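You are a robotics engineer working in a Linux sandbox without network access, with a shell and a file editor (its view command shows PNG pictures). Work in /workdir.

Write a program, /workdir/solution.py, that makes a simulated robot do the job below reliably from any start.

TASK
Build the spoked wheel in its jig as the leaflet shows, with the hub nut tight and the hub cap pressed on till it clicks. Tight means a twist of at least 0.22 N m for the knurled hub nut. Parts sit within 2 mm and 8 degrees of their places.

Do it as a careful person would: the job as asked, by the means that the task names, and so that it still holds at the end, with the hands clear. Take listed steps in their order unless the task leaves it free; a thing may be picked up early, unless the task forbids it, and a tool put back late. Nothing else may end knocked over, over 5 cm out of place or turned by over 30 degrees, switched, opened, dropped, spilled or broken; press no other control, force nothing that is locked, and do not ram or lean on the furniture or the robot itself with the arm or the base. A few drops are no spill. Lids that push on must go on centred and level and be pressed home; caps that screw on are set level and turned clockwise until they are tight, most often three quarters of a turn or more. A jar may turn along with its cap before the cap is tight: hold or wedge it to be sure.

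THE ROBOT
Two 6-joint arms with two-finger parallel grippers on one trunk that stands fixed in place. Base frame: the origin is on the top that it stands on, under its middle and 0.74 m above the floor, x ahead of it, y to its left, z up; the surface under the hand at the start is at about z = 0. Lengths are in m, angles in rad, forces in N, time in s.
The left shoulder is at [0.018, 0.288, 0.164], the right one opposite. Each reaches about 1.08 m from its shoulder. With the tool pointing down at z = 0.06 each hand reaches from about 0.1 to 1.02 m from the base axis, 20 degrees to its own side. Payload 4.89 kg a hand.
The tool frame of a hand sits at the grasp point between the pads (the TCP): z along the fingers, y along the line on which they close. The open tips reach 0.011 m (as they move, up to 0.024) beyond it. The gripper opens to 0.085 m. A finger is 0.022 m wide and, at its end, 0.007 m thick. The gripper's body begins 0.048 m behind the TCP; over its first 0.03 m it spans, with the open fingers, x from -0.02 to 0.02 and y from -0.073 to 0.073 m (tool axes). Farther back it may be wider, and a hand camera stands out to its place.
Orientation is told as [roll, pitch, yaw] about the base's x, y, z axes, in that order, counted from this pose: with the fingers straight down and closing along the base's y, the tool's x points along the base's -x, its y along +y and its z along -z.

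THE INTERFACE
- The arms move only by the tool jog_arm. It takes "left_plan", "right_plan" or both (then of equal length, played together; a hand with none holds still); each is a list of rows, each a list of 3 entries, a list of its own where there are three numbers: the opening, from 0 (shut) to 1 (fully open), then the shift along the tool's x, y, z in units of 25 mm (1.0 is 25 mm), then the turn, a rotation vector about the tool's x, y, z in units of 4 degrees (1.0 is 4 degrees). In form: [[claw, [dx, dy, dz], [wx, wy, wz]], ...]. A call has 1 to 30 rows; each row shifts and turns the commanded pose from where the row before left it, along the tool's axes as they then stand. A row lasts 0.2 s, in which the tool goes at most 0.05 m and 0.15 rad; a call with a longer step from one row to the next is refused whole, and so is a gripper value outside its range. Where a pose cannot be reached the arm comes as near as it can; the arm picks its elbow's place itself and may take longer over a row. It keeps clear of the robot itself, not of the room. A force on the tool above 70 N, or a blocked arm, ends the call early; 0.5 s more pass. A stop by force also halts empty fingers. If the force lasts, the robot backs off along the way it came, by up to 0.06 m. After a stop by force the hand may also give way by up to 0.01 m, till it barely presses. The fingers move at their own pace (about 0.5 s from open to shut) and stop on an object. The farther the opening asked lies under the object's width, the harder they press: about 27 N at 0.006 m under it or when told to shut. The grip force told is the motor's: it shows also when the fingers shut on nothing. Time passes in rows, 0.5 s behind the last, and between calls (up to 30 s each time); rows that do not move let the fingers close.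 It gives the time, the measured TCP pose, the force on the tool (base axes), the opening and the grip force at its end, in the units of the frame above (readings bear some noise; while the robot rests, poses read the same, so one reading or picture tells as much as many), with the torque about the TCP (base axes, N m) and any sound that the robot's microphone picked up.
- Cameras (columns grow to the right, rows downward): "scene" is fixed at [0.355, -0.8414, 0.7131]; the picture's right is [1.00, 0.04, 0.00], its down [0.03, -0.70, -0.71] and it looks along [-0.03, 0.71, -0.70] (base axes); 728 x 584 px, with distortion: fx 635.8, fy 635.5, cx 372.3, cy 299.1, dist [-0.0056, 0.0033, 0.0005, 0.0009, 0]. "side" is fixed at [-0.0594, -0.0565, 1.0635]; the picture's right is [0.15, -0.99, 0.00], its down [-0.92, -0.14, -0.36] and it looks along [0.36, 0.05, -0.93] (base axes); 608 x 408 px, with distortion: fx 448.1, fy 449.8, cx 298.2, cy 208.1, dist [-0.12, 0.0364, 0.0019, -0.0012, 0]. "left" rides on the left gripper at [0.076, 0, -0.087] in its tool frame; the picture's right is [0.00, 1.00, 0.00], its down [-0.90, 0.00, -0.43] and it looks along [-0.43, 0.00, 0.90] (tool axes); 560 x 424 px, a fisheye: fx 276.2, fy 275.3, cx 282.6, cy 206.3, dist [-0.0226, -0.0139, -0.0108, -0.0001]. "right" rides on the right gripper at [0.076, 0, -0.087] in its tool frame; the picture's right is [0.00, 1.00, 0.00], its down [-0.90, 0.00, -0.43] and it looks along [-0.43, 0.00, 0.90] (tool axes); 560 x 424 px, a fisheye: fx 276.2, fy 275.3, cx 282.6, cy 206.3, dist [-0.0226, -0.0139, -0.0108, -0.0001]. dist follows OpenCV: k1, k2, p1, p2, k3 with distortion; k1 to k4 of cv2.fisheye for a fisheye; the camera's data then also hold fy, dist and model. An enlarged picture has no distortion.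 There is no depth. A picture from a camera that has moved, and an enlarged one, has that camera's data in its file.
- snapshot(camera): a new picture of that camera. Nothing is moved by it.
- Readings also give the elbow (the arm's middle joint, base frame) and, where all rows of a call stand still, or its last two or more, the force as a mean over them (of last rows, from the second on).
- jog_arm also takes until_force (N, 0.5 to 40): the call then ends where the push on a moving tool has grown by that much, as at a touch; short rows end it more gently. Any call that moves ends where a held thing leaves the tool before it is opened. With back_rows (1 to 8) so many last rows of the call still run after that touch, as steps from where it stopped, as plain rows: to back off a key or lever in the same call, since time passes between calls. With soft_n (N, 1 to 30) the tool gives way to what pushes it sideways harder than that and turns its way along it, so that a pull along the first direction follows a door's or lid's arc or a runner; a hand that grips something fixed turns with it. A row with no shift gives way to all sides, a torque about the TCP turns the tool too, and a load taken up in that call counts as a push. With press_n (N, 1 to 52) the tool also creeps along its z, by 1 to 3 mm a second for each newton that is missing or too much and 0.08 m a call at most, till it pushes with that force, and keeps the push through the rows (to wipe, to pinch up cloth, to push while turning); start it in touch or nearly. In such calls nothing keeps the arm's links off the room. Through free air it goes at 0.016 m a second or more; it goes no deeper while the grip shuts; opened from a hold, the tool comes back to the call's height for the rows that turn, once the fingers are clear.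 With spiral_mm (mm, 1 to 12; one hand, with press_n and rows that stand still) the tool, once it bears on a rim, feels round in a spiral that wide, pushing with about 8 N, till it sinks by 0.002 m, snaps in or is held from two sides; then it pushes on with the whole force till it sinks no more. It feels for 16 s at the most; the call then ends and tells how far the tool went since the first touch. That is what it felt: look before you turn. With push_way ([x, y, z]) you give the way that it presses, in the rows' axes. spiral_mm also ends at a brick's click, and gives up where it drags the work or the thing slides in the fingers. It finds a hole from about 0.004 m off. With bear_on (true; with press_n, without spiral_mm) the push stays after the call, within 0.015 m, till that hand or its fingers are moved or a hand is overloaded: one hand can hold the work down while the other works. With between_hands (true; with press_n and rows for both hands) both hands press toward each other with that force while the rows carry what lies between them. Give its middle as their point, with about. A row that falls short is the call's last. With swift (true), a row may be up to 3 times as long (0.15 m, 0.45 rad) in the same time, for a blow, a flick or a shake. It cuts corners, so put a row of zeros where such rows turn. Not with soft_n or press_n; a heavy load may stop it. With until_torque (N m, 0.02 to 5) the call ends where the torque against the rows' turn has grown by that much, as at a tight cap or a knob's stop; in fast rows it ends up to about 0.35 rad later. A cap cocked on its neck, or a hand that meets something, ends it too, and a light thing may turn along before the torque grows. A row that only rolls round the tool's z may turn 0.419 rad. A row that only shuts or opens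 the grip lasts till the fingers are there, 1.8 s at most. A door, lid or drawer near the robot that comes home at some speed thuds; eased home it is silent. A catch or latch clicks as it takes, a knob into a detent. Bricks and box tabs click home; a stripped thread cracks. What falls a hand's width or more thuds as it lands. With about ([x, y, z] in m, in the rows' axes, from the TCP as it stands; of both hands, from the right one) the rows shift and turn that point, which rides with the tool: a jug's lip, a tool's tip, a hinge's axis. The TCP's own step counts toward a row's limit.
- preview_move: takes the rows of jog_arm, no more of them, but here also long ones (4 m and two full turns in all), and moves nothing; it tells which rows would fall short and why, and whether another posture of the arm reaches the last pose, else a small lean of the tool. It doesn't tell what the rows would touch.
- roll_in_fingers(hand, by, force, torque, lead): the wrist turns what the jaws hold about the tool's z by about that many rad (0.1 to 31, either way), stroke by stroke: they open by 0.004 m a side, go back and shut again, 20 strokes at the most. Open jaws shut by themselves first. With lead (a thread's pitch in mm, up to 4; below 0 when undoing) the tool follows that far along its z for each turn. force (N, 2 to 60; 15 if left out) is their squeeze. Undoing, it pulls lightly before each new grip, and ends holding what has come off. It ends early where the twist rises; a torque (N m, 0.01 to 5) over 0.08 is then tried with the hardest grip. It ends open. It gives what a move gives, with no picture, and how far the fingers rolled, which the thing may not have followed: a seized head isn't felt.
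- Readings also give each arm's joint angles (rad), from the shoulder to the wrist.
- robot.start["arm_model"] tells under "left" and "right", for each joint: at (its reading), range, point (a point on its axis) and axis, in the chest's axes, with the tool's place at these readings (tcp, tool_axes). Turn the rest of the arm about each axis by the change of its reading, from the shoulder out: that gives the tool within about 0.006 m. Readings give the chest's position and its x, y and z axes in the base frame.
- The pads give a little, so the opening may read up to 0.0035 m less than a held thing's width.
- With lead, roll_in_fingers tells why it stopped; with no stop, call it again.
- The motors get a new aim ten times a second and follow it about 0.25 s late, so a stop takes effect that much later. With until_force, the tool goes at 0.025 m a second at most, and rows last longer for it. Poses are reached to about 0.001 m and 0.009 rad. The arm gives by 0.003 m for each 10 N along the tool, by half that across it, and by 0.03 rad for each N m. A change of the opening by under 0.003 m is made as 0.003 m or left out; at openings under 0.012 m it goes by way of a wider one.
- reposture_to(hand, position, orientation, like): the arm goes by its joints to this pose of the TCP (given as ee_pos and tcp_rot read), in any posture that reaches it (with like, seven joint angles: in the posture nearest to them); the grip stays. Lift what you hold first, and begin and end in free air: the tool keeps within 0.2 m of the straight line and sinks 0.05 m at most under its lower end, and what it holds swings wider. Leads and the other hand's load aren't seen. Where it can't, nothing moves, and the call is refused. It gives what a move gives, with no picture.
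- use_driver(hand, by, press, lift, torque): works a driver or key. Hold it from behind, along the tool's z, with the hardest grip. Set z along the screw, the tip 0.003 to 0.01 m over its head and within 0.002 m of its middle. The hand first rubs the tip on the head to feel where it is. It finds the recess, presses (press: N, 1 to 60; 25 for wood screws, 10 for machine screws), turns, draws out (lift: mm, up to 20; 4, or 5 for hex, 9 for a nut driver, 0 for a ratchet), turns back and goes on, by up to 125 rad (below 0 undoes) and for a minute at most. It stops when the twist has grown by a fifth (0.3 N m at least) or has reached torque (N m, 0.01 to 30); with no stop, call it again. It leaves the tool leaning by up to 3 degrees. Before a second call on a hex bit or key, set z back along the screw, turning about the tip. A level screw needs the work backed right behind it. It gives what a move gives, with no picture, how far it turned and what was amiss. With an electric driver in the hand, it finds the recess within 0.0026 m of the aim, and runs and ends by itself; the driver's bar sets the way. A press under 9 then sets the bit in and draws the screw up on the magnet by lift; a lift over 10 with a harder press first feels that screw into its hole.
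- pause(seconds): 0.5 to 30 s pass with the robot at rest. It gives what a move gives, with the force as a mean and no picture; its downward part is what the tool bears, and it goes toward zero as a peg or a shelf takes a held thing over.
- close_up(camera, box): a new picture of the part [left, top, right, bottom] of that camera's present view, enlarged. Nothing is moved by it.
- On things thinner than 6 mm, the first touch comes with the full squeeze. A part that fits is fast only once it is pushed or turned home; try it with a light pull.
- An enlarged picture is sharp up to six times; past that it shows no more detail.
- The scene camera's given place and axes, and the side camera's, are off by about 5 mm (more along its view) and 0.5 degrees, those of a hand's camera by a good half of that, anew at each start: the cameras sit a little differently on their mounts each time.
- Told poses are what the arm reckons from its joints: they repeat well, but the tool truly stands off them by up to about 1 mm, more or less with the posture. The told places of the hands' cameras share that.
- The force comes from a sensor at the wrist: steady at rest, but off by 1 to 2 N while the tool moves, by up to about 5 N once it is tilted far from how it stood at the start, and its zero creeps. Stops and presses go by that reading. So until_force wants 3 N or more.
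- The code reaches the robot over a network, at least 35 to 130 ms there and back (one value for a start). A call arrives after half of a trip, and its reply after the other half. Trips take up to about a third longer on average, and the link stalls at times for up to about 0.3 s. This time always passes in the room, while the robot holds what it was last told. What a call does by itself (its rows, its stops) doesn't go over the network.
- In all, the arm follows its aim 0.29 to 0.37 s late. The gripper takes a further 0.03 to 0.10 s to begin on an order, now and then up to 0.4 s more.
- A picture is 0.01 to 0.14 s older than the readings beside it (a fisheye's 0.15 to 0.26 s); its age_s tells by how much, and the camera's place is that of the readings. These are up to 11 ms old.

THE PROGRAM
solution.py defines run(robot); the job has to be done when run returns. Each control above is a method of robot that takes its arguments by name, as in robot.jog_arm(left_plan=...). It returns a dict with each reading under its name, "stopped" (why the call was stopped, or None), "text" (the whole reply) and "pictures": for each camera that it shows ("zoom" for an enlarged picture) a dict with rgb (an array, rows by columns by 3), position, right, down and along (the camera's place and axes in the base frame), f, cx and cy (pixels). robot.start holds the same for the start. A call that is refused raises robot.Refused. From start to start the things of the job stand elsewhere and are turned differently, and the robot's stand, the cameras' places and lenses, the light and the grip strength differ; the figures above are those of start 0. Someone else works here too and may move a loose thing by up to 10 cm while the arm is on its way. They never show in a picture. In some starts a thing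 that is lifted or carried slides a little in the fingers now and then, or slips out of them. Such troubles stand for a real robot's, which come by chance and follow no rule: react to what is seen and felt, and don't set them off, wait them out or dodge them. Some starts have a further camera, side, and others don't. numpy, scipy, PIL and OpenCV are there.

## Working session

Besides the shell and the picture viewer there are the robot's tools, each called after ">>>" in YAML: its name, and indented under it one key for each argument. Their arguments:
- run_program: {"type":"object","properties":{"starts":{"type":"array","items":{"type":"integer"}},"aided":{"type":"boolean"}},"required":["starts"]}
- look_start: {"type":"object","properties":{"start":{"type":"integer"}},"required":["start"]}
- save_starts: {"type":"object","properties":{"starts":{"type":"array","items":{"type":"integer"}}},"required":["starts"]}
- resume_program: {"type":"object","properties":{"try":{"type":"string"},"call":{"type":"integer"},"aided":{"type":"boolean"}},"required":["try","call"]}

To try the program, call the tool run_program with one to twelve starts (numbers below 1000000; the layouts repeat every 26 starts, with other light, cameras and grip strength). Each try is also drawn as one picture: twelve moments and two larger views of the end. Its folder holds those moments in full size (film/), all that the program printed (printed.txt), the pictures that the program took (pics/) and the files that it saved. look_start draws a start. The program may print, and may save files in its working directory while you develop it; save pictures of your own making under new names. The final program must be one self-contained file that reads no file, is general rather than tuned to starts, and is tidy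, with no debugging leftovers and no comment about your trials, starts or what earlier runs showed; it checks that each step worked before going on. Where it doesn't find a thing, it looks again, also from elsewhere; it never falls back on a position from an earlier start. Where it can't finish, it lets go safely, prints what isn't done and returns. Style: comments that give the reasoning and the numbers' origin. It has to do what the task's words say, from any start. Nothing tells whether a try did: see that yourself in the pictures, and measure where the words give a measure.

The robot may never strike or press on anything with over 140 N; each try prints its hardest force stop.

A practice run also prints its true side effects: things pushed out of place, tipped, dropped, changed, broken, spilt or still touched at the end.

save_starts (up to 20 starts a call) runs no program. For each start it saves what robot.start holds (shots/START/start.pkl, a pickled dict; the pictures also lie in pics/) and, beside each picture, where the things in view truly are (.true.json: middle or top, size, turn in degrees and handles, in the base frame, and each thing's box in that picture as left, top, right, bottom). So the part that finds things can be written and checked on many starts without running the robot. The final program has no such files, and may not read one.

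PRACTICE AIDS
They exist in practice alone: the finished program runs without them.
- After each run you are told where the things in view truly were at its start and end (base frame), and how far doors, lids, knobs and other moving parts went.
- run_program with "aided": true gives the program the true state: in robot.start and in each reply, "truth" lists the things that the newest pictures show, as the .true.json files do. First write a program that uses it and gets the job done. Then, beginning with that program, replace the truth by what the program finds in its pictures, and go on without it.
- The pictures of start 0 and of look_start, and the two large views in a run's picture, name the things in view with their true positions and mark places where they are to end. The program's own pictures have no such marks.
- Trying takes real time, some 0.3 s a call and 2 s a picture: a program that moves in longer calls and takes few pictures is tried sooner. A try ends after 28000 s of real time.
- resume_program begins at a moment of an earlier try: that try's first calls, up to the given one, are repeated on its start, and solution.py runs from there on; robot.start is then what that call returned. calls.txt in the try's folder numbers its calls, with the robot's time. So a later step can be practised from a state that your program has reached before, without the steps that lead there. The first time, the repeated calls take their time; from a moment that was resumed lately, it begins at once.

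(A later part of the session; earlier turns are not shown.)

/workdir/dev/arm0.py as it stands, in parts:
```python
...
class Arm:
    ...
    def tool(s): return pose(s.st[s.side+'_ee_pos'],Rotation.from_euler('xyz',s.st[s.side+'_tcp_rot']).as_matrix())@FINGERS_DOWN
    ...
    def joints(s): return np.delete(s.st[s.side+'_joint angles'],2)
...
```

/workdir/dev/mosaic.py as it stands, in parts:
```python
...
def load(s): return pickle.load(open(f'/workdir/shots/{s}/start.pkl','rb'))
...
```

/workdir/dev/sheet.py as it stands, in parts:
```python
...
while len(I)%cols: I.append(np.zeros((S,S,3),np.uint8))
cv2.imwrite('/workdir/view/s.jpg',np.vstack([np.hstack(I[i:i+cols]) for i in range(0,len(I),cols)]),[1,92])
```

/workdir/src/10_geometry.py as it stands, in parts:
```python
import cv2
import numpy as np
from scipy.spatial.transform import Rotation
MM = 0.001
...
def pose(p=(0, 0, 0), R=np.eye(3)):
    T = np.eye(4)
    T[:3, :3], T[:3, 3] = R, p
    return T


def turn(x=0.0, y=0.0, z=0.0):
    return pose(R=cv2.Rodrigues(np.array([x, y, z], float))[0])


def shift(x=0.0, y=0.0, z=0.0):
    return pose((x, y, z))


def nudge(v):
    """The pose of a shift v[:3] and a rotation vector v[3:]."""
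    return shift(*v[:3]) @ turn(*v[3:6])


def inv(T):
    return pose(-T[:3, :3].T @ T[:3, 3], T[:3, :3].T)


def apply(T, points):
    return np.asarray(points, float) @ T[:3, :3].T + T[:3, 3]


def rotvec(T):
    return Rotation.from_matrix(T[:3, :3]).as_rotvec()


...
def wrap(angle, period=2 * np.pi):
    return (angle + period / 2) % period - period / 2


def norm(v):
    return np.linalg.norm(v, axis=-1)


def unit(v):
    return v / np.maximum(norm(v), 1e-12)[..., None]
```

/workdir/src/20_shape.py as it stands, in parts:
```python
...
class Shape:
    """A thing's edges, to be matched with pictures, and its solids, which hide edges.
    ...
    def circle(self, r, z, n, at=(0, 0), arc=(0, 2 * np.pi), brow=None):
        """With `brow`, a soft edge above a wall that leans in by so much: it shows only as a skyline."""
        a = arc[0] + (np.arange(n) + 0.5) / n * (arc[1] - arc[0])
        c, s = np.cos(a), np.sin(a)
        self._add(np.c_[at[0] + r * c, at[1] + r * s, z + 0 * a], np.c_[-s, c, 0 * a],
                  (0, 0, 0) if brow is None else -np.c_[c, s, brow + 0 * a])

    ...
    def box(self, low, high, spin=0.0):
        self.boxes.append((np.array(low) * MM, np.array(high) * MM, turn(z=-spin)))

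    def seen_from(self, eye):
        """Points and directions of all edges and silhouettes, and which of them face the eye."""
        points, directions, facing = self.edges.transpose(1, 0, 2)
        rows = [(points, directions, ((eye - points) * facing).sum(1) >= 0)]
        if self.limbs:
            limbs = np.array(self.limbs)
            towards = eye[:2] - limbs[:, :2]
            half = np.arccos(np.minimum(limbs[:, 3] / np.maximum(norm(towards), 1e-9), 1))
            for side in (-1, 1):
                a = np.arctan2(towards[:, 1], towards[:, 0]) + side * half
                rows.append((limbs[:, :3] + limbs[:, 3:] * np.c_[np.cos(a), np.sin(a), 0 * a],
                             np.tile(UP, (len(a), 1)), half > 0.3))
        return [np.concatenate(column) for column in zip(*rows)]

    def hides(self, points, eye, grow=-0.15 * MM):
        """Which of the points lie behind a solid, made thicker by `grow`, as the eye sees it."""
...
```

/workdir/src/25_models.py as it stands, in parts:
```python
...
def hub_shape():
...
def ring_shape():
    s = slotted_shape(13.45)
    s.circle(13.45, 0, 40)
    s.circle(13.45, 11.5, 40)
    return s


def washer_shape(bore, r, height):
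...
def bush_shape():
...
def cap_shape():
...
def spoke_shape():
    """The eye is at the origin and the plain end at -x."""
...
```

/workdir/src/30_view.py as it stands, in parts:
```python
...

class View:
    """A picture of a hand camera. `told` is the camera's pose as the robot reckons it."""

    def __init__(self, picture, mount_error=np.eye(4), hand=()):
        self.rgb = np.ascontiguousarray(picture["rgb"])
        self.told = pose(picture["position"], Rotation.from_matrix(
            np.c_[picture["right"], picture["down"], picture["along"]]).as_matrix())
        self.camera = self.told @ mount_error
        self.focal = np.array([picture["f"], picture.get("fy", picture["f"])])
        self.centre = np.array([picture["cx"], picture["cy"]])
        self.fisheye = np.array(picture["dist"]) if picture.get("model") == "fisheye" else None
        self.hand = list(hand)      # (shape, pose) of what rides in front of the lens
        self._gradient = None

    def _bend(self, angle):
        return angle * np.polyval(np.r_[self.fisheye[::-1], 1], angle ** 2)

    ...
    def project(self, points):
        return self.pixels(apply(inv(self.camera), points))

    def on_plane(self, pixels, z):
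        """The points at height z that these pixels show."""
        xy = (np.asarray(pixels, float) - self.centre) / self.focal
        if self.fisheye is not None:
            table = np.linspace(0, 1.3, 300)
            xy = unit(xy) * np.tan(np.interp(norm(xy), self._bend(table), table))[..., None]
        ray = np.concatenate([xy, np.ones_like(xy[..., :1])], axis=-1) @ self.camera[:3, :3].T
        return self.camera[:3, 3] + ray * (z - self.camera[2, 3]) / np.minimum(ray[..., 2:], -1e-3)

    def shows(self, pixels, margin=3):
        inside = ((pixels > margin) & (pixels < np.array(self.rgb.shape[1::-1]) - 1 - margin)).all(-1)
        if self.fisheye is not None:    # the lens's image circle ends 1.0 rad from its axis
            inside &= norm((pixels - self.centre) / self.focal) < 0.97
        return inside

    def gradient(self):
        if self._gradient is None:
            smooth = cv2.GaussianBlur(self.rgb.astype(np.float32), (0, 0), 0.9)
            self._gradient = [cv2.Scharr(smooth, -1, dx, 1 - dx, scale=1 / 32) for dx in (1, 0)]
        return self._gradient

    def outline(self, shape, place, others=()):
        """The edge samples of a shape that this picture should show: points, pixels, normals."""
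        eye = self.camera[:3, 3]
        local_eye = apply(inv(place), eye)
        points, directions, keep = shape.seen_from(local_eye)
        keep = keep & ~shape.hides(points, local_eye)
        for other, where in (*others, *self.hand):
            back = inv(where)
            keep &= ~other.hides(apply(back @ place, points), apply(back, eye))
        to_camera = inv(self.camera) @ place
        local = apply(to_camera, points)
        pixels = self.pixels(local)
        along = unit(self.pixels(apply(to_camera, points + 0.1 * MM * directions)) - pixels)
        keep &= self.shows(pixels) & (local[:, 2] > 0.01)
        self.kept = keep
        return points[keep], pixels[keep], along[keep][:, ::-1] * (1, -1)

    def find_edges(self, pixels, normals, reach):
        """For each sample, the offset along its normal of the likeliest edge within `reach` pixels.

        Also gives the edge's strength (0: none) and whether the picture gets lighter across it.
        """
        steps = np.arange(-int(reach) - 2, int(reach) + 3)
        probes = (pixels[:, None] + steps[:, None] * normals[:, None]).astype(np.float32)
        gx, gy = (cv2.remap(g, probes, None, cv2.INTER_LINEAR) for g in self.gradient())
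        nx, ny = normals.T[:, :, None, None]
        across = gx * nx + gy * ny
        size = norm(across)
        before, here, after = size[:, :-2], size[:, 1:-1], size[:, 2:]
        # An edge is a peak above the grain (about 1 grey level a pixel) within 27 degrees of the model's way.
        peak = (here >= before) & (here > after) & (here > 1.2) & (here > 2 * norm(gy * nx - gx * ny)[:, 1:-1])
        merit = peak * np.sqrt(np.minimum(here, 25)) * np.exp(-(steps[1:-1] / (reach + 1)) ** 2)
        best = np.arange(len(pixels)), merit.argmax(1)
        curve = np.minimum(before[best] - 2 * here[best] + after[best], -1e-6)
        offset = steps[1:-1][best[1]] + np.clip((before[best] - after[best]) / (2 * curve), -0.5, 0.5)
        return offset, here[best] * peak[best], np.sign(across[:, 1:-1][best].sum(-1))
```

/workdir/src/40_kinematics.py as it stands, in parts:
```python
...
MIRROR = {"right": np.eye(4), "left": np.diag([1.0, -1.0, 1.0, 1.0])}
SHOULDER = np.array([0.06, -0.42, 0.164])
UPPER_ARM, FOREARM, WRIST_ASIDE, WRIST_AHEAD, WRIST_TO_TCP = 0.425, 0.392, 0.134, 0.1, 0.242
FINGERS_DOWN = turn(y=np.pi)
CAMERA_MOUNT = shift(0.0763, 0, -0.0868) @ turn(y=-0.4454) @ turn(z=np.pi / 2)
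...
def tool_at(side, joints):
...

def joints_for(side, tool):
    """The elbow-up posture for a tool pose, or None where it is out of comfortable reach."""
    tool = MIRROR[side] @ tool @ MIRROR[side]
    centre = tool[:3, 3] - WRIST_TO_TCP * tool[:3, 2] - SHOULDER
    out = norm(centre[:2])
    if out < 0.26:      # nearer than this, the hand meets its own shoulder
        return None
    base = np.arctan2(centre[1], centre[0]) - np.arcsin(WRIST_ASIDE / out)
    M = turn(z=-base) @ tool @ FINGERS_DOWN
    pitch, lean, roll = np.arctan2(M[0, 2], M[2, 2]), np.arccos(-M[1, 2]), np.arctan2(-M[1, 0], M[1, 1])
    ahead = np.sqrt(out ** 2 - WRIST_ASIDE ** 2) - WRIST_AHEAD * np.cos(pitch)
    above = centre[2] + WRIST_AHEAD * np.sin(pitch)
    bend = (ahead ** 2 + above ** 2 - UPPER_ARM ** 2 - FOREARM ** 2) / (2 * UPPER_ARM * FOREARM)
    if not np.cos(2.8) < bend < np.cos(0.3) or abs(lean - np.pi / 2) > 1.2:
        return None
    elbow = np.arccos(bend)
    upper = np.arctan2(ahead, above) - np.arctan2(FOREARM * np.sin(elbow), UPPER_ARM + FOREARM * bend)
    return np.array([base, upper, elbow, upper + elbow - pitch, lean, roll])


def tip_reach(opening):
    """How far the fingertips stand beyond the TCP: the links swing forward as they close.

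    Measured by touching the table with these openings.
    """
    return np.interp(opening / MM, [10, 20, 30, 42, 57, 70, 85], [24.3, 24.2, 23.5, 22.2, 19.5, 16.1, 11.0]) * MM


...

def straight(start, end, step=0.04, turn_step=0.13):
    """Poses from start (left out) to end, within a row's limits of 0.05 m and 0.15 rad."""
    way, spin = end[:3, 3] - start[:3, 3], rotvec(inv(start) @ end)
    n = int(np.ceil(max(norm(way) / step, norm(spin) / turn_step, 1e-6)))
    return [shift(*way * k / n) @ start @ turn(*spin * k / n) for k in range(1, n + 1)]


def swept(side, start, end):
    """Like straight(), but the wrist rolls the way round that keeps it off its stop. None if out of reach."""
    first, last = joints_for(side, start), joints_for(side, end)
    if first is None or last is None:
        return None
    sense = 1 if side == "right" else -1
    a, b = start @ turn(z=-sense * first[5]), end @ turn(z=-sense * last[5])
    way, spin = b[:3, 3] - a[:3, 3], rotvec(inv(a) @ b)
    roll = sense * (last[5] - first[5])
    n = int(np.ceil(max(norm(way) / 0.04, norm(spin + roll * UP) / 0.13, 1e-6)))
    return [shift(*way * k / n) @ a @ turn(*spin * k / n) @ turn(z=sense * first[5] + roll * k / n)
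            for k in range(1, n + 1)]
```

```bash
cd /workdir && python3 - <<'EOF'
s=open('src/30_view.py').read()
s=s.replace('''class View:
    """A picture of a hand camera. `told` is the camera's pose as the robot reckons it."""

    def __init__(self, picture, mount_error=np.eye(4), hand=()):
        self.rgb = np.ascontiguousarray(picture["rgb"])
        self.told = pose(picture["position"], Rotation.from_matrix(
            np.c_[picture["right"], picture["down"], picture["along"]]).as_matrix())
        self.camera = self.told @ mount_error
''','''# log(green / red) and log(blue / green) of each material, measured after
# balancing the picture on the grey gripper. They vary by about 0.04 with the light.
TINTS = {"mat": (0.21, -0.15), "table": (0.075, 0.11), "steel": (-0.015, 0.0), "wood": (-0.17, -0.25),
         "brass": (-0.13, -0.52), "bronze": (-0.35, -0.38), "paint": (-0.65, -0.15)}


class View:
    """A picture of a hand camera. `told` is the camera's pose as the robot reckons it."""

    def __init__(self, picture, told, mount_error=np.eye(4), white=(1, 1, 1), hand=()):
        self.rgb = np.ascontiguousarray(picture["rgb"])
        self.told, self.camera, self.white = told, told @ mount_error, white
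''').replace("        self._gradient = None\n\n","        self._nearness = {}\n\n").replace("        self.kept = keep\n","")
i=s.index("    def on_plane"); j=s.index("    def shows")
s=s[:i]+'''    def scale(self, point):
        """Pixels per metre at a point."""
        return self.focal[0] / norm(point - self.camera[:3, 3])

'''+s[j:]
i=s.index("    def gradient"); j=s.index("    def outline")
s=s[:i]+'''    def sees(self, points, others=(), grow=2 * MM):
        """Which of the points lie in the picture with nothing known in front of them."""
        local = apply(inv(self.camera), points)
        seen = self.shows(self.pixels(local)) & (local[:, 2] > 0.01)
        for other, where in (*self.hand, *others):
            back = inv(where)
            seen[seen] = ~other.hides(apply(back, points[seen]), apply(back, self.camera[:3, 3]), grow)
        return seen

    def cells(self, pixels):
        """Row and column indices of pixel positions, held inside the picture."""
        index = np.clip(pixels + 0.5, 0, np.array(self.rgb.shape[1::-1]) - 1).astype(int)
        return index[..., 1], index[..., 0]

    @cached_property
    def materials(self):
        """A mask for each material. Glare has no tint, so it counts for every metal."""
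        smooth = cv2.GaussianBlur(self.rgb.astype(np.float32), (0, 0), 1.0)
        tint = np.diff(np.log((smooth + 2) / self.white), axis=-1)
        nearest = np.argmin([norm(tint - t) for t in TINTS.values()], axis=0)
        glare = smooth.max(-1) > 248
        return {name: (nearest == k) | glare if name in ("steel", "brass", "bronze") else (nearest == k) & ~glare
                for k, name in enumerate(TINTS)}

    def share(self, material, points, size):
        """How much of a patch of this size round each point shows the material."""
        side = max(1, int(size * np.median(self.scale(points)))) | 1
        return cv2.blur(self.materials[material].astype(np.float32), (side, side))[self.cells(self.project(points))]

    @cached_property
    def gradient(self):
        smooth = cv2.GaussianBlur(self.rgb.astype(np.float32), (0, 0), 0.9)
        return [cv2.Scharr(smooth, -1, dx, 1 - dx, scale=1 / 32) for dx in (1, 0)]

    @cached_property
    def grain(self):
        """The slope, in grey levels a pixel, that an edge needs to stand out from the noise."""
        return float(np.clip(2.5 * np.percentile(norm(self.gradient[0]), 40), 1.2, 3.5))

    def nearness(self, blur):
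        """For eight directions, how near each pixel lies to an edge with that normal (1: on it)."""
        blur = max(1, round(blur))
        if blur not in self._nearness:
            gx, gy = self.gradient
            edges = cv2.Canny((16 * gx).astype(np.int16), (16 * gy).astype(np.int16),
                              12 * self.grain, 22 * self.grain, L2gradient=True) > 0
            way = np.arctan2(2 * (gx * gy).sum(-1), (gx * gx - gy * gy).sum(-1)) / 2
            away = [cv2.distanceTransform(np.uint8(~edges | (np.abs(wrap(way - k * np.pi / 8, np.pi)) > 0.36)),
                                          cv2.DIST_L2, 3) for k in range(8)]
            near = np.exp(-0.5 * (np.minimum(away, 99) / blur) ** 2)
            # Clutter has edges every way, so those at right angles count against a match.
            self._nearness[blur] = near - 0.3 * np.roll(near, 4, axis=0)
        return self._nearness[blur]

'''+s[j:]
i=s.index("        eye = self.camera[:3, 3]\n        local_eye"); j=s.index("    def find_edges")
s=s[:i]+'''        eye = apply(inv(place), self.camera[:3, 3])
        points, directions, keep = shape.seen_from(eye)
        keep[keep] = ~shape.hides(points[keep], eye)
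        keep[keep] = self.sees(apply(place, points[keep]), others, -0.15 * MM)
        points, directions = points[keep], directions[keep]
        pixels = self.project(apply(place, points))
        along = unit(self.project(apply(place, points + 0.1 * MM * directions)) - pixels)
        return points, pixels, along[:, ::-1] * (1, -1)

'''+s[j:]
s=s.replace("self.gradient())","self.gradient)").replace("above the grain (about 1 grey level a pixel) within","above the grain within").replace("(here > 1.2) & (here > 2 * norm(gy * nx - gx * ny)[:, 1:-1])","(here > np.maximum(self.grain, 2 * aslant))").replace("        # An edge is a peak","        aslant = norm(gy * nx - gx * ny)[:, 1:-1]\n        # An edge is a peak")
s=s.replace('''within `reach` pixels.

        Also gives the edge's strength (0: none) and whether the picture gets lighter across it.
        """
''','''within `reach` pixels,
        and that edge's strength (0: there is none)."""
        if not len(pixels):
            return np.zeros(0), np.zeros(0)
''').replace(", np.sign(across[:, 1:-1][best].sum(-1))","")
open('src/30_view.py','w').write(s)
s=open('src/10_geometry.py').read()
s=s.replace("import cv2\n","from functools import cached_property\n\nimport cv2\n")
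open('src/10_geometry.py','w').write(s)
s=open('src/20_shape.py').read()
s=s.replace('''    def seen_from''','''    @cached_property
    def middle(self):
        return (self.edges[:, 0].min(0) + self.edges[:, 0].max(0)) / 2

    def seen_from''')
open('src/20_shape.py','w').write(s)
EOF
cat > src/35_match.py <<'EOF'
def grid(radius, step):
    """Level offsets that fill a disc."""
    ticks = np.arange(-int(radius / step), int(radius / step) + 1) * step
    offsets = np.stack(np.meshgrid(ticks, ticks, [0.0]), axis=-1).reshape(-1, 3)
    return offsets[norm(offsets) <= radius]


def search(views, shape, places, offsets, blur):
    """Tries each place, moved by each offset, against the edges. For each offset: best score and place."""
    scores = np.zeros((len(places), len(offsets)))
    middle = apply(places[0], shape.middle)
    for score, place in zip(scores, places):
        count = 10      # a few samples that always miss, so that a barely visible shape can't win
        for view in views:
            points, _, normals = view.outline(shape, place)
            some = np.unique(np.linspace(0, len(points), 70, endpoint=False).astype(int))[:len(points)]
            way = np.round(np.arctan2(normals[some, 1], normals[some, 0]) * 8 / np.pi).astype(int) % 8
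            local = apply(inv(view.camera) @ place, points[some]) + (offsets @ view.camera[:3, :3])[:, None]
            score += view.nearness(blur * view.scale(middle))[(way, *view.cells(view.pixels(local)))].sum(1)
            count += len(some)
        score /= count
    return scores.max(0), scores.argmax(0)


def best_of(views, shape, places, offsets, blur):
    scores, which = search(views, shape, places, offsets, blur)
    return shift(*offsets[scores.argmax()]) @ places[which[scores.argmax()]]


def fit(views, shape, place, spread, reach=2 * MM, others=(), axes=np.eye(4), mount_spread=None):
    """Moves a shape till its edges lie on the pictures' edges, which may be up to `reach` away.

    `spread` is how far the first guess may be off: three shifts along `axes` and three turns
    about them through the shape's middle. With `mount_spread`, the views' cameras move as well,
    all alike. Each round looks less far, and gives ever less weight to edges that don't agree.
    """
    pivot = pose(apply(place, shape.middle), axes[:3, :3])
    stiffness = np.diag(np.maximum(np.r_[spread, np.zeros(6) if mount_spread is None else mount_spread], 1e-7) ** -2.0)
    cameras = [view.camera for view in views]
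    x = np.zeros(12)

    def placed(x):
        return pivot @ nudge(x[:6]) @ inv(pivot) @ place

    for far in np.geomspace(max(reach * views[0].scale(pivot[:3, 3]), 2.5), 1.5, 6):
        slopes, misses, weights = [], [], []
        for view, camera in zip(views, cameras):
            points, pixels, normals = view.outline(shape, placed(x), others)
            offset, strength = view.find_edges(pixels, normals, far)
            tried = [view.pixels(apply(inv(camera @ nudge(y[6:])) @ placed(y), points)) for y in x + 1e-5 * np.eye(12)]
            slopes.append(((np.array(tried) - pixels) * normals).sum(-1).T / 1e-5)
            misses.append(offset)
            weights.append(np.minimum(strength, 6) / 6)
        slope, miss, weight = map(np.concatenate, (slopes, misses, weights))
        step = np.zeros(12)
        for k in range(6):
            # Neighbouring samples share their errors, so each counts as a tenth of a measurement.
            trust = 0.1 * weight / (1 + ((slope @ step - miss) * (1 + k / 2) / far) ** 2) ** 2
            step = np.linalg.solve(slope.T @ (slope * trust[:, None]) + stiffness,
                                   slope.T @ (trust * miss) - stiffness @ x)
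        x += step
        if mount_spread is not None:
            for view, camera in zip(views, cameras):
                view.camera = camera @ nudge(x[6:])
    return placed(x)


def support(views, shape, place, others=()):
    """The share of a shape's visible edges that the pictures bear out, within 0.4 mm or a pixel."""
    hits = count = 0
    for view in views:
        _, pixels, normals = view.outline(shape, place, others)
        near = max(0.4 * MM * view.scale(apply(place, shape.middle)), 1.0)
        offset, strength = view.find_edges(pixels, normals, near)
        hits += np.sum((strength > 0) & (np.abs(offset) < near))
        count += len(pixels)
    return hits / max(count, 50)


def level(across, spin):
    """The spread of a thing that lies on a known surface."""
    return np.array([across, across, 0, 0, 0, spin])


EOF
python3 - <<'EOF'
s=open('/workdir/src/40_kinematics.py').read()
i=s.index("def swept")
s=s[:i]+'''def swept(side, start, end, keep_height=True):
    """Poses from start to end by even joint motion, which keeps the wrist off its stops and
    the hand off its own shoulder. None if some of it is out of reach."""
    first, last = joints_for(side, start, slack=0.02), joints_for(side, end)
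    if first is None or last is None:
        return None
    shares = np.linspace(0, 1, 2 + int(np.abs(last - first).max() / 0.12))[1:-1]
    stations = [tool_at(side, first + (last - first) * share) for share in shares]
    if keep_height:
        for station, share in zip(stations, shares):
            station[2, 3] = start[2, 3] + (end[2, 3] - start[2, 3]) * share
        if any(joints_for(side, station, slack=0.02) is None for station in stations):
            return None
    return through(start, *stations, end)


def gripper_shape(opening):
    """What the fingers and their links hide from the hand's own camera, in the tool's axes."""
    s = Shape()
    half, tip = opening / 2 / MM, tip_reach(opening) / MM
    boxes = [(11.3, half - 0.4, half + 7.5, tip - 42, tip - 1.5), (9, half, half + 15, tip - 42, tip - 7),
             (14, half + 1.5, half + 22, tip - 55, tip - 36), (14, half + 14, half + 42, tip - 75, tip - 42)]
    for share in (0, 0.33, 0.67, 1):        # the inner link runs from the finger to the palm
        y, z = half + 2 + share * (5 - half), tip - 55 + share * (-25 - tip)
        boxes.append((19.5, y, y + 45, z - 12, z + 3))
    for x, y0, y1, z0, z1 in boxes:
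        s.box((-x, y0, z0), (x, y1, z1))
        s.box((-x, -y1, z0), (x, -y0, z1))
    return s


def hand_balls(opening):
    """Balls (x, y, z, radius) that fill the hand, in the tool's axes. The first six are the fingertips."""
    half, tip = opening / 2 / MM, tip_reach(opening) / MM
    finger = [(x, half + 3.5, tip - 3, 3) for x in (-8.3, 0, 8.3)]
    finger += [(x, half + 7, tip - back, 7) for x in (-4, 4) for back in (13, 23, 33)]
    finger += [(0, half + 13, tip - 48, 15), (0, half + 28, tip - 60, 15), (0, 0.5 * half + 37, -70, 20)]
    balls = [(x, side * y, z, r) for x, y, z, r in finger for side in (-1, 1)]
    balls += [(0, 0, -70, 22), (0, 0, -110, 42), (0, 0, -165, 48), (0, 0, -242, 68), (82, 0, -100, 30)]
    return np.array(balls) * MM


def arm_balls(side, joints):
    """Balls along the forearm, up to the first wrist joint, in the base frame."""
    base, upper, elbow = joints[:3]
    along = np.array([0.6, 0.8, 1.0]) * FOREARM
    points = np.c_[UPPER_ARM * np.sin(upper) + along * np.sin(upper + elbow), 0 * along,
                   UPPER_ARM * np.cos(upper) + along * np.cos(upper + elbow)]
    points = np.vstack([points, points[-1] + (0, WRIST_ASIDE, 0)])
    return np.c_[apply(MIRROR[side] @ shift(*SHOULDER) @ turn(z=base), points), [0.05, 0.05, 0.06, 0.06]]


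'''
s=s.replace('''def joints_for(side, tool):
    """The elbow-up posture for a tool pose, or None where it is out of comfortable reach."""''','''def joints_for(side, tool, slack=0.0):
    """The elbow-up posture for a tool pose, or None where it is out of comfortable reach."""''').replace("if out < 0.26:  ","if out < 0.26 - slack:").replace("< np.cos(0.3) or","< np.cos(0.3) + slack or")
s=s.replace('''def swept(''','''def through(*stations):
    return [row for a, b in zip(stations, stations[1:]) for row in straight(a, b)]


def swept(''').replace("step=0.04, turn_step=0.13","step=0.046, turn_step=0.138")
open('/workdir/src/40_kinematics.py','w').write(s)
EOF
cat > dev/common.py <<'EOF'
import glob,pickle,sys,time
for f in sorted(glob.glob('/workdir/src/[1-9]*.py')): exec(compile(open(f).read(),f,'exec'))
np.set_printoptions(precision=3,suppress=True,linewidth=220)
def log(n): return pickle.load(open(sorted(glob.glob(f'/workdir/runs/{n}/log.pkl')+glob.glob(f'/workdir/runs/{n}_*/log.pkl'))[0],'rb'))
def white_of(rgb):
    x=np.concatenate([rgb[315:345,60:130],rgb[315:345,435:505]]).reshape(-1,3); return np.median(x/np.maximum(x.mean(1,keepdims=True),1),0)
def oldview(e,m=np.zeros(6),white=(1,1,1)):
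    p=e['pic']; R=Rotation.from_matrix(np.c_[p['right'],p['down'],p['along']]).as_matrix(); T=pose(e['tool'][:3,3],R@CAMERA_MOUNT[:3,:3].T)
    v=View(p,T@CAMERA_MOUNT,nudge(m),white,[(gripper_shape(e['op']),T)]); v.tool=T; return v
def draw(v,items=(),others=(),hand=False,text=''):
    im=np.zeros((560,560,3),np.uint8); im[:v.rgb.shape[0],:v.rgb.shape[1]]=v.rgb[:,:,::-1]
    if hand:
        uv=np.stack(np.meshgrid(np.arange(4,556,6),np.arange(4,556,6)),-1).reshape(-1,2); P=apply(v.camera,np.c_[(uv-v.centre)/v.focal,np.ones(len(uv))]*.3)
        for u in v.project(P)[~v.sees(P,grow=0)]: cv2.circle(im,tuple(u.round().astype(int).tolist()),1,(0,200,255),-1)
    for sh,P,*c in items:
        for p in v.outline(sh,P,others)[1]: cv2.circle(im,tuple(np.round(p*16).astype(int).tolist()),10,c[0] if c else (255,0,255),-1,cv2.LINE_AA,4)
    cv2.putText(im,text,(4,20),0,.7,(0,255,255),2); return im
def sheet(I,cols=3,size=560):
    I=[cv2.resize(i,(size,size*i.shape[0]//i.shape[1]),interpolation=cv2.INTER_AREA) for i in I]
    while len(I)%cols: I.append(np.zeros_like(I[0]))
    cv2.imwrite('/workdir/view/s.jpg',np.vstack([np.hstack(I[i:i+cols]) for i in range(0,len(I),cols)]),[1,90])
EOF
cat > dev/t1.py <<'EOF'
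exec(open('dev/common.py').read())
m=np.array([2.591,0.509,1.566,-2.216,-1.712,0.419])*1e-3
S=dict(hub=(hub_shape(),.051),spoke=(spoke_shape(),-.004),ring=(ring_shape(),.003),nut=(washer_shape(13.4,20.8,11),.003),bush=(bush_shape(),.027),cap=(cap_shape(),.005))
I=[]
for n in ('013','015','016'):
    for e in log(n):
        k,_,w=e['tag'].partition('_')
        if w in('hand','over') and e['hand']=='right':
            sh,zt=S[k]; zt+=.002*(n=='016' and k=='bush'); v=oldview(e,m); H=shift(z=tip_reach(e['op'])+zt)@FINGERS_DOWN@shift(x=-sh.middle[0]); t=time.time()
            P=best_of([v],sh,[v.tool@H],np.linspace(-.004,.004,9)[:,None]*v.tool[:3,0],.7*MM)
            out=[]
            for sp in ([2e-3,.5e-3,.3e-3,.004,.006,.05],[2e-3,.5e-3,2e-3,.02,.15,.05]):
                Q=fit([v],sh,P,np.array(sp),1.5*MM,axes=v.tool); d=inv(v.tool)@Q
                out.append(f'{(apply(d,sh.middle)-apply(H,sh.middle))*1e3} {np.degrees(rotvec(d@inv(H))).round(1)} {support([v],sh,Q):.2f}')
            print(n,e['tag'],*out,round(time.time()-t,2),round(v.grain,1))
            if w=='over' and (k!='spoke' or len(I)==1) and n!='016': I.append(draw(v,[(sh,Q)],hand=True))
sheet(I,3,480)
EOF
python3 dev/t1.py
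```

```text
013 hub_hand [-0.309 -0.009 -0.052] [0.  0.  0.2] 0.92 [-0.1    0.007 -0.479] [ 0.1 -0.   0.2] 0.91 0.18 2.2
013 hub_over [-0.284 -0.01  -0.056] [0.  0.1 0.1] 0.92 [-0.074  0.015 -0.501] [ 0.1 -0.   0.1] 0.93 0.15 2.5
013 spoke_hand [-0.958  0.045  0.007] [0.  0.  0.4] 0.88 [-0.383  0.07   0.175] [-0.  -1.   0.3] 0.93 0.11 2.3
013 spoke_over [-0.832  0.031 -0.002] [ 0.  -0.   0.2] 0.80 [-0.891  0.04   0.258] [ 0.  -0.4  0.2] 0.76 0.11 2.4
013 spoke_hand [-0.715  0.051 -0.009] [ 0.  -0.   0.2] 0.91 [-0.819  0.067  0.198] [ 0.  -0.3  0.3] 0.89 0.11 2.2
013 spoke_over [-0.722  0.004 -0.003] [ 0.  -0.   0.1] 0.78 [-0.857 -0.002  0.05 ] [0.  0.1 0.1] 0.80 0.12 2.4
013 spoke_hand [-1.21   0.073  0.015] [0. 0. 0.] 0.86 [-0.874  0.088  0.09 ] [ 0.  -0.4  0. ] 0.91 0.12 2.3
013 spoke_over [-0.993  0.044 -0.009] [ 0.  -0.   0.1] 0.86 [-0.963  0.045  0.054] [ 0.  -0.2  0.1] 0.88 0.13 2.4
013 spoke_hand [-0.037  0.071  0.   ] [ 0.  -0.  -0.6] 0.49 [-0.054  0.07   0.036] [ 0.  -0.  -0.6] 0.49 0.12 2.1
013 spoke_over [-0.146  0.025  0.005] [-0.   0.  -0.9] 0.55 [-0.145  0.03  -0.066] [-0.   0.2 -0.9] 0.55 0.11 2.4
013 spoke_hand [-0.457  0.108 -0.009] [ 0.  -0.  -0.1] 0.96 [-0.488  0.087  0.204] [ 0.  -0.4  0. ] 0.93 0.12 2.2
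013 spoke_over [-0.569  0.063  0.013] [0.  0.  0.2] 0.69 [-1.479  0.133  0.007] [0.  1.  0.4] 0.78 0.12 2.5
013 ring_hand [ 0.076  0.034 -0.131] [-0.  -0.   0.2] 0.91 [ 0.251  0.049 -0.351] [-0.3  0.   0.1] 0.90 0.15 2.1
013 ring_over [ 0.087  0.038 -0.14 ] [-0.  -0.   0.2] 0.91 [ 0.278  0.056 -0.384] [-0.2  0.   0.1] 0.91 0.16 2.4
015 nut_hand [ 0.211  0.068 -0.023] [-0. -0. -0.] 0.84 [ 0.563  0.057 -0.422] [-0.1 -0.2 -0. ] 0.84 0.14 2.1
015 nut_over [ 0.206  0.067 -0.024] [-0. -0. -0.] 0.82 [ 0.584  0.055 -0.467] [-0.2 -0.2 -0. ] 0.84 0.13 2.4
015 bush_hand [-1.07   0.047 -0.014] [-0. -0. -0.] 0.92 [-1.123  0.052 -0.399] [-0. -1. -0.] 0.94 0.13 2.1
015 bush_over [-1.078  0.042 -0.017] [-0. -0. -0.] 0.88 [-1.139  0.041 -0.376] [ 0.  -0.9  0. ] 0.93 0.11 2.4
015 cap_hand [ 0.12   0.062 -0.015] [0. 0. 0.] 0.78 [ 0.153  0.063 -0.065] [ 0.1 -0.1  0. ] 0.78 0.13 2.2
015 cap_over [-4.783 -0.097 -0.01 ] [0. 0. 0.] 0.57 [-4.322  0.03   0.068] [-0.  -2.2 -0. ] 0.58 0.13 2.8
016 hub_hand [-0.199 -0.076 -0.037] [0.  0.  0.2] 0.90 [-0.023 -0.058 -0.4  ] [ 0.2 -0.   0.3] 0.91 0.15 2.2
016 hub_over [-0.178 -0.067 -0.033] [0.  0.  0.1] 0.92 [ 0.    -0.049 -0.416] [ 0.2 -0.   0.2] 0.91 0.14 2.5
016 bush_hand [-0.509  0.045 -0.009] [-0. -0.  0.] 0.91 [-0.674  0.108  0.04 ] [-0.2 -0.5 -0. ] 0.92 0.11 2.2
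016 bush_over [-0.51   0.061 -0.006] [-0. -0. -0.] 0.93 [-0.681  0.115  0.066] [-0.2 -0.4 -0. ] 0.95 0.11 2.5
016 cap_hand [-0.718  0.057  0.   ] [0. 0. 0.] 0.74 [-0.409  0.076 -0.636] [-0.   0.1  0. ] 0.73 0.11 2.3
016 cap_over [-0.717  0.071 -0.006] [-0.  0.  0.] 0.75 [-0.402  0.081 -0.646] [-0.1  0.  -0. ] 0.80 0.12 2.5
```

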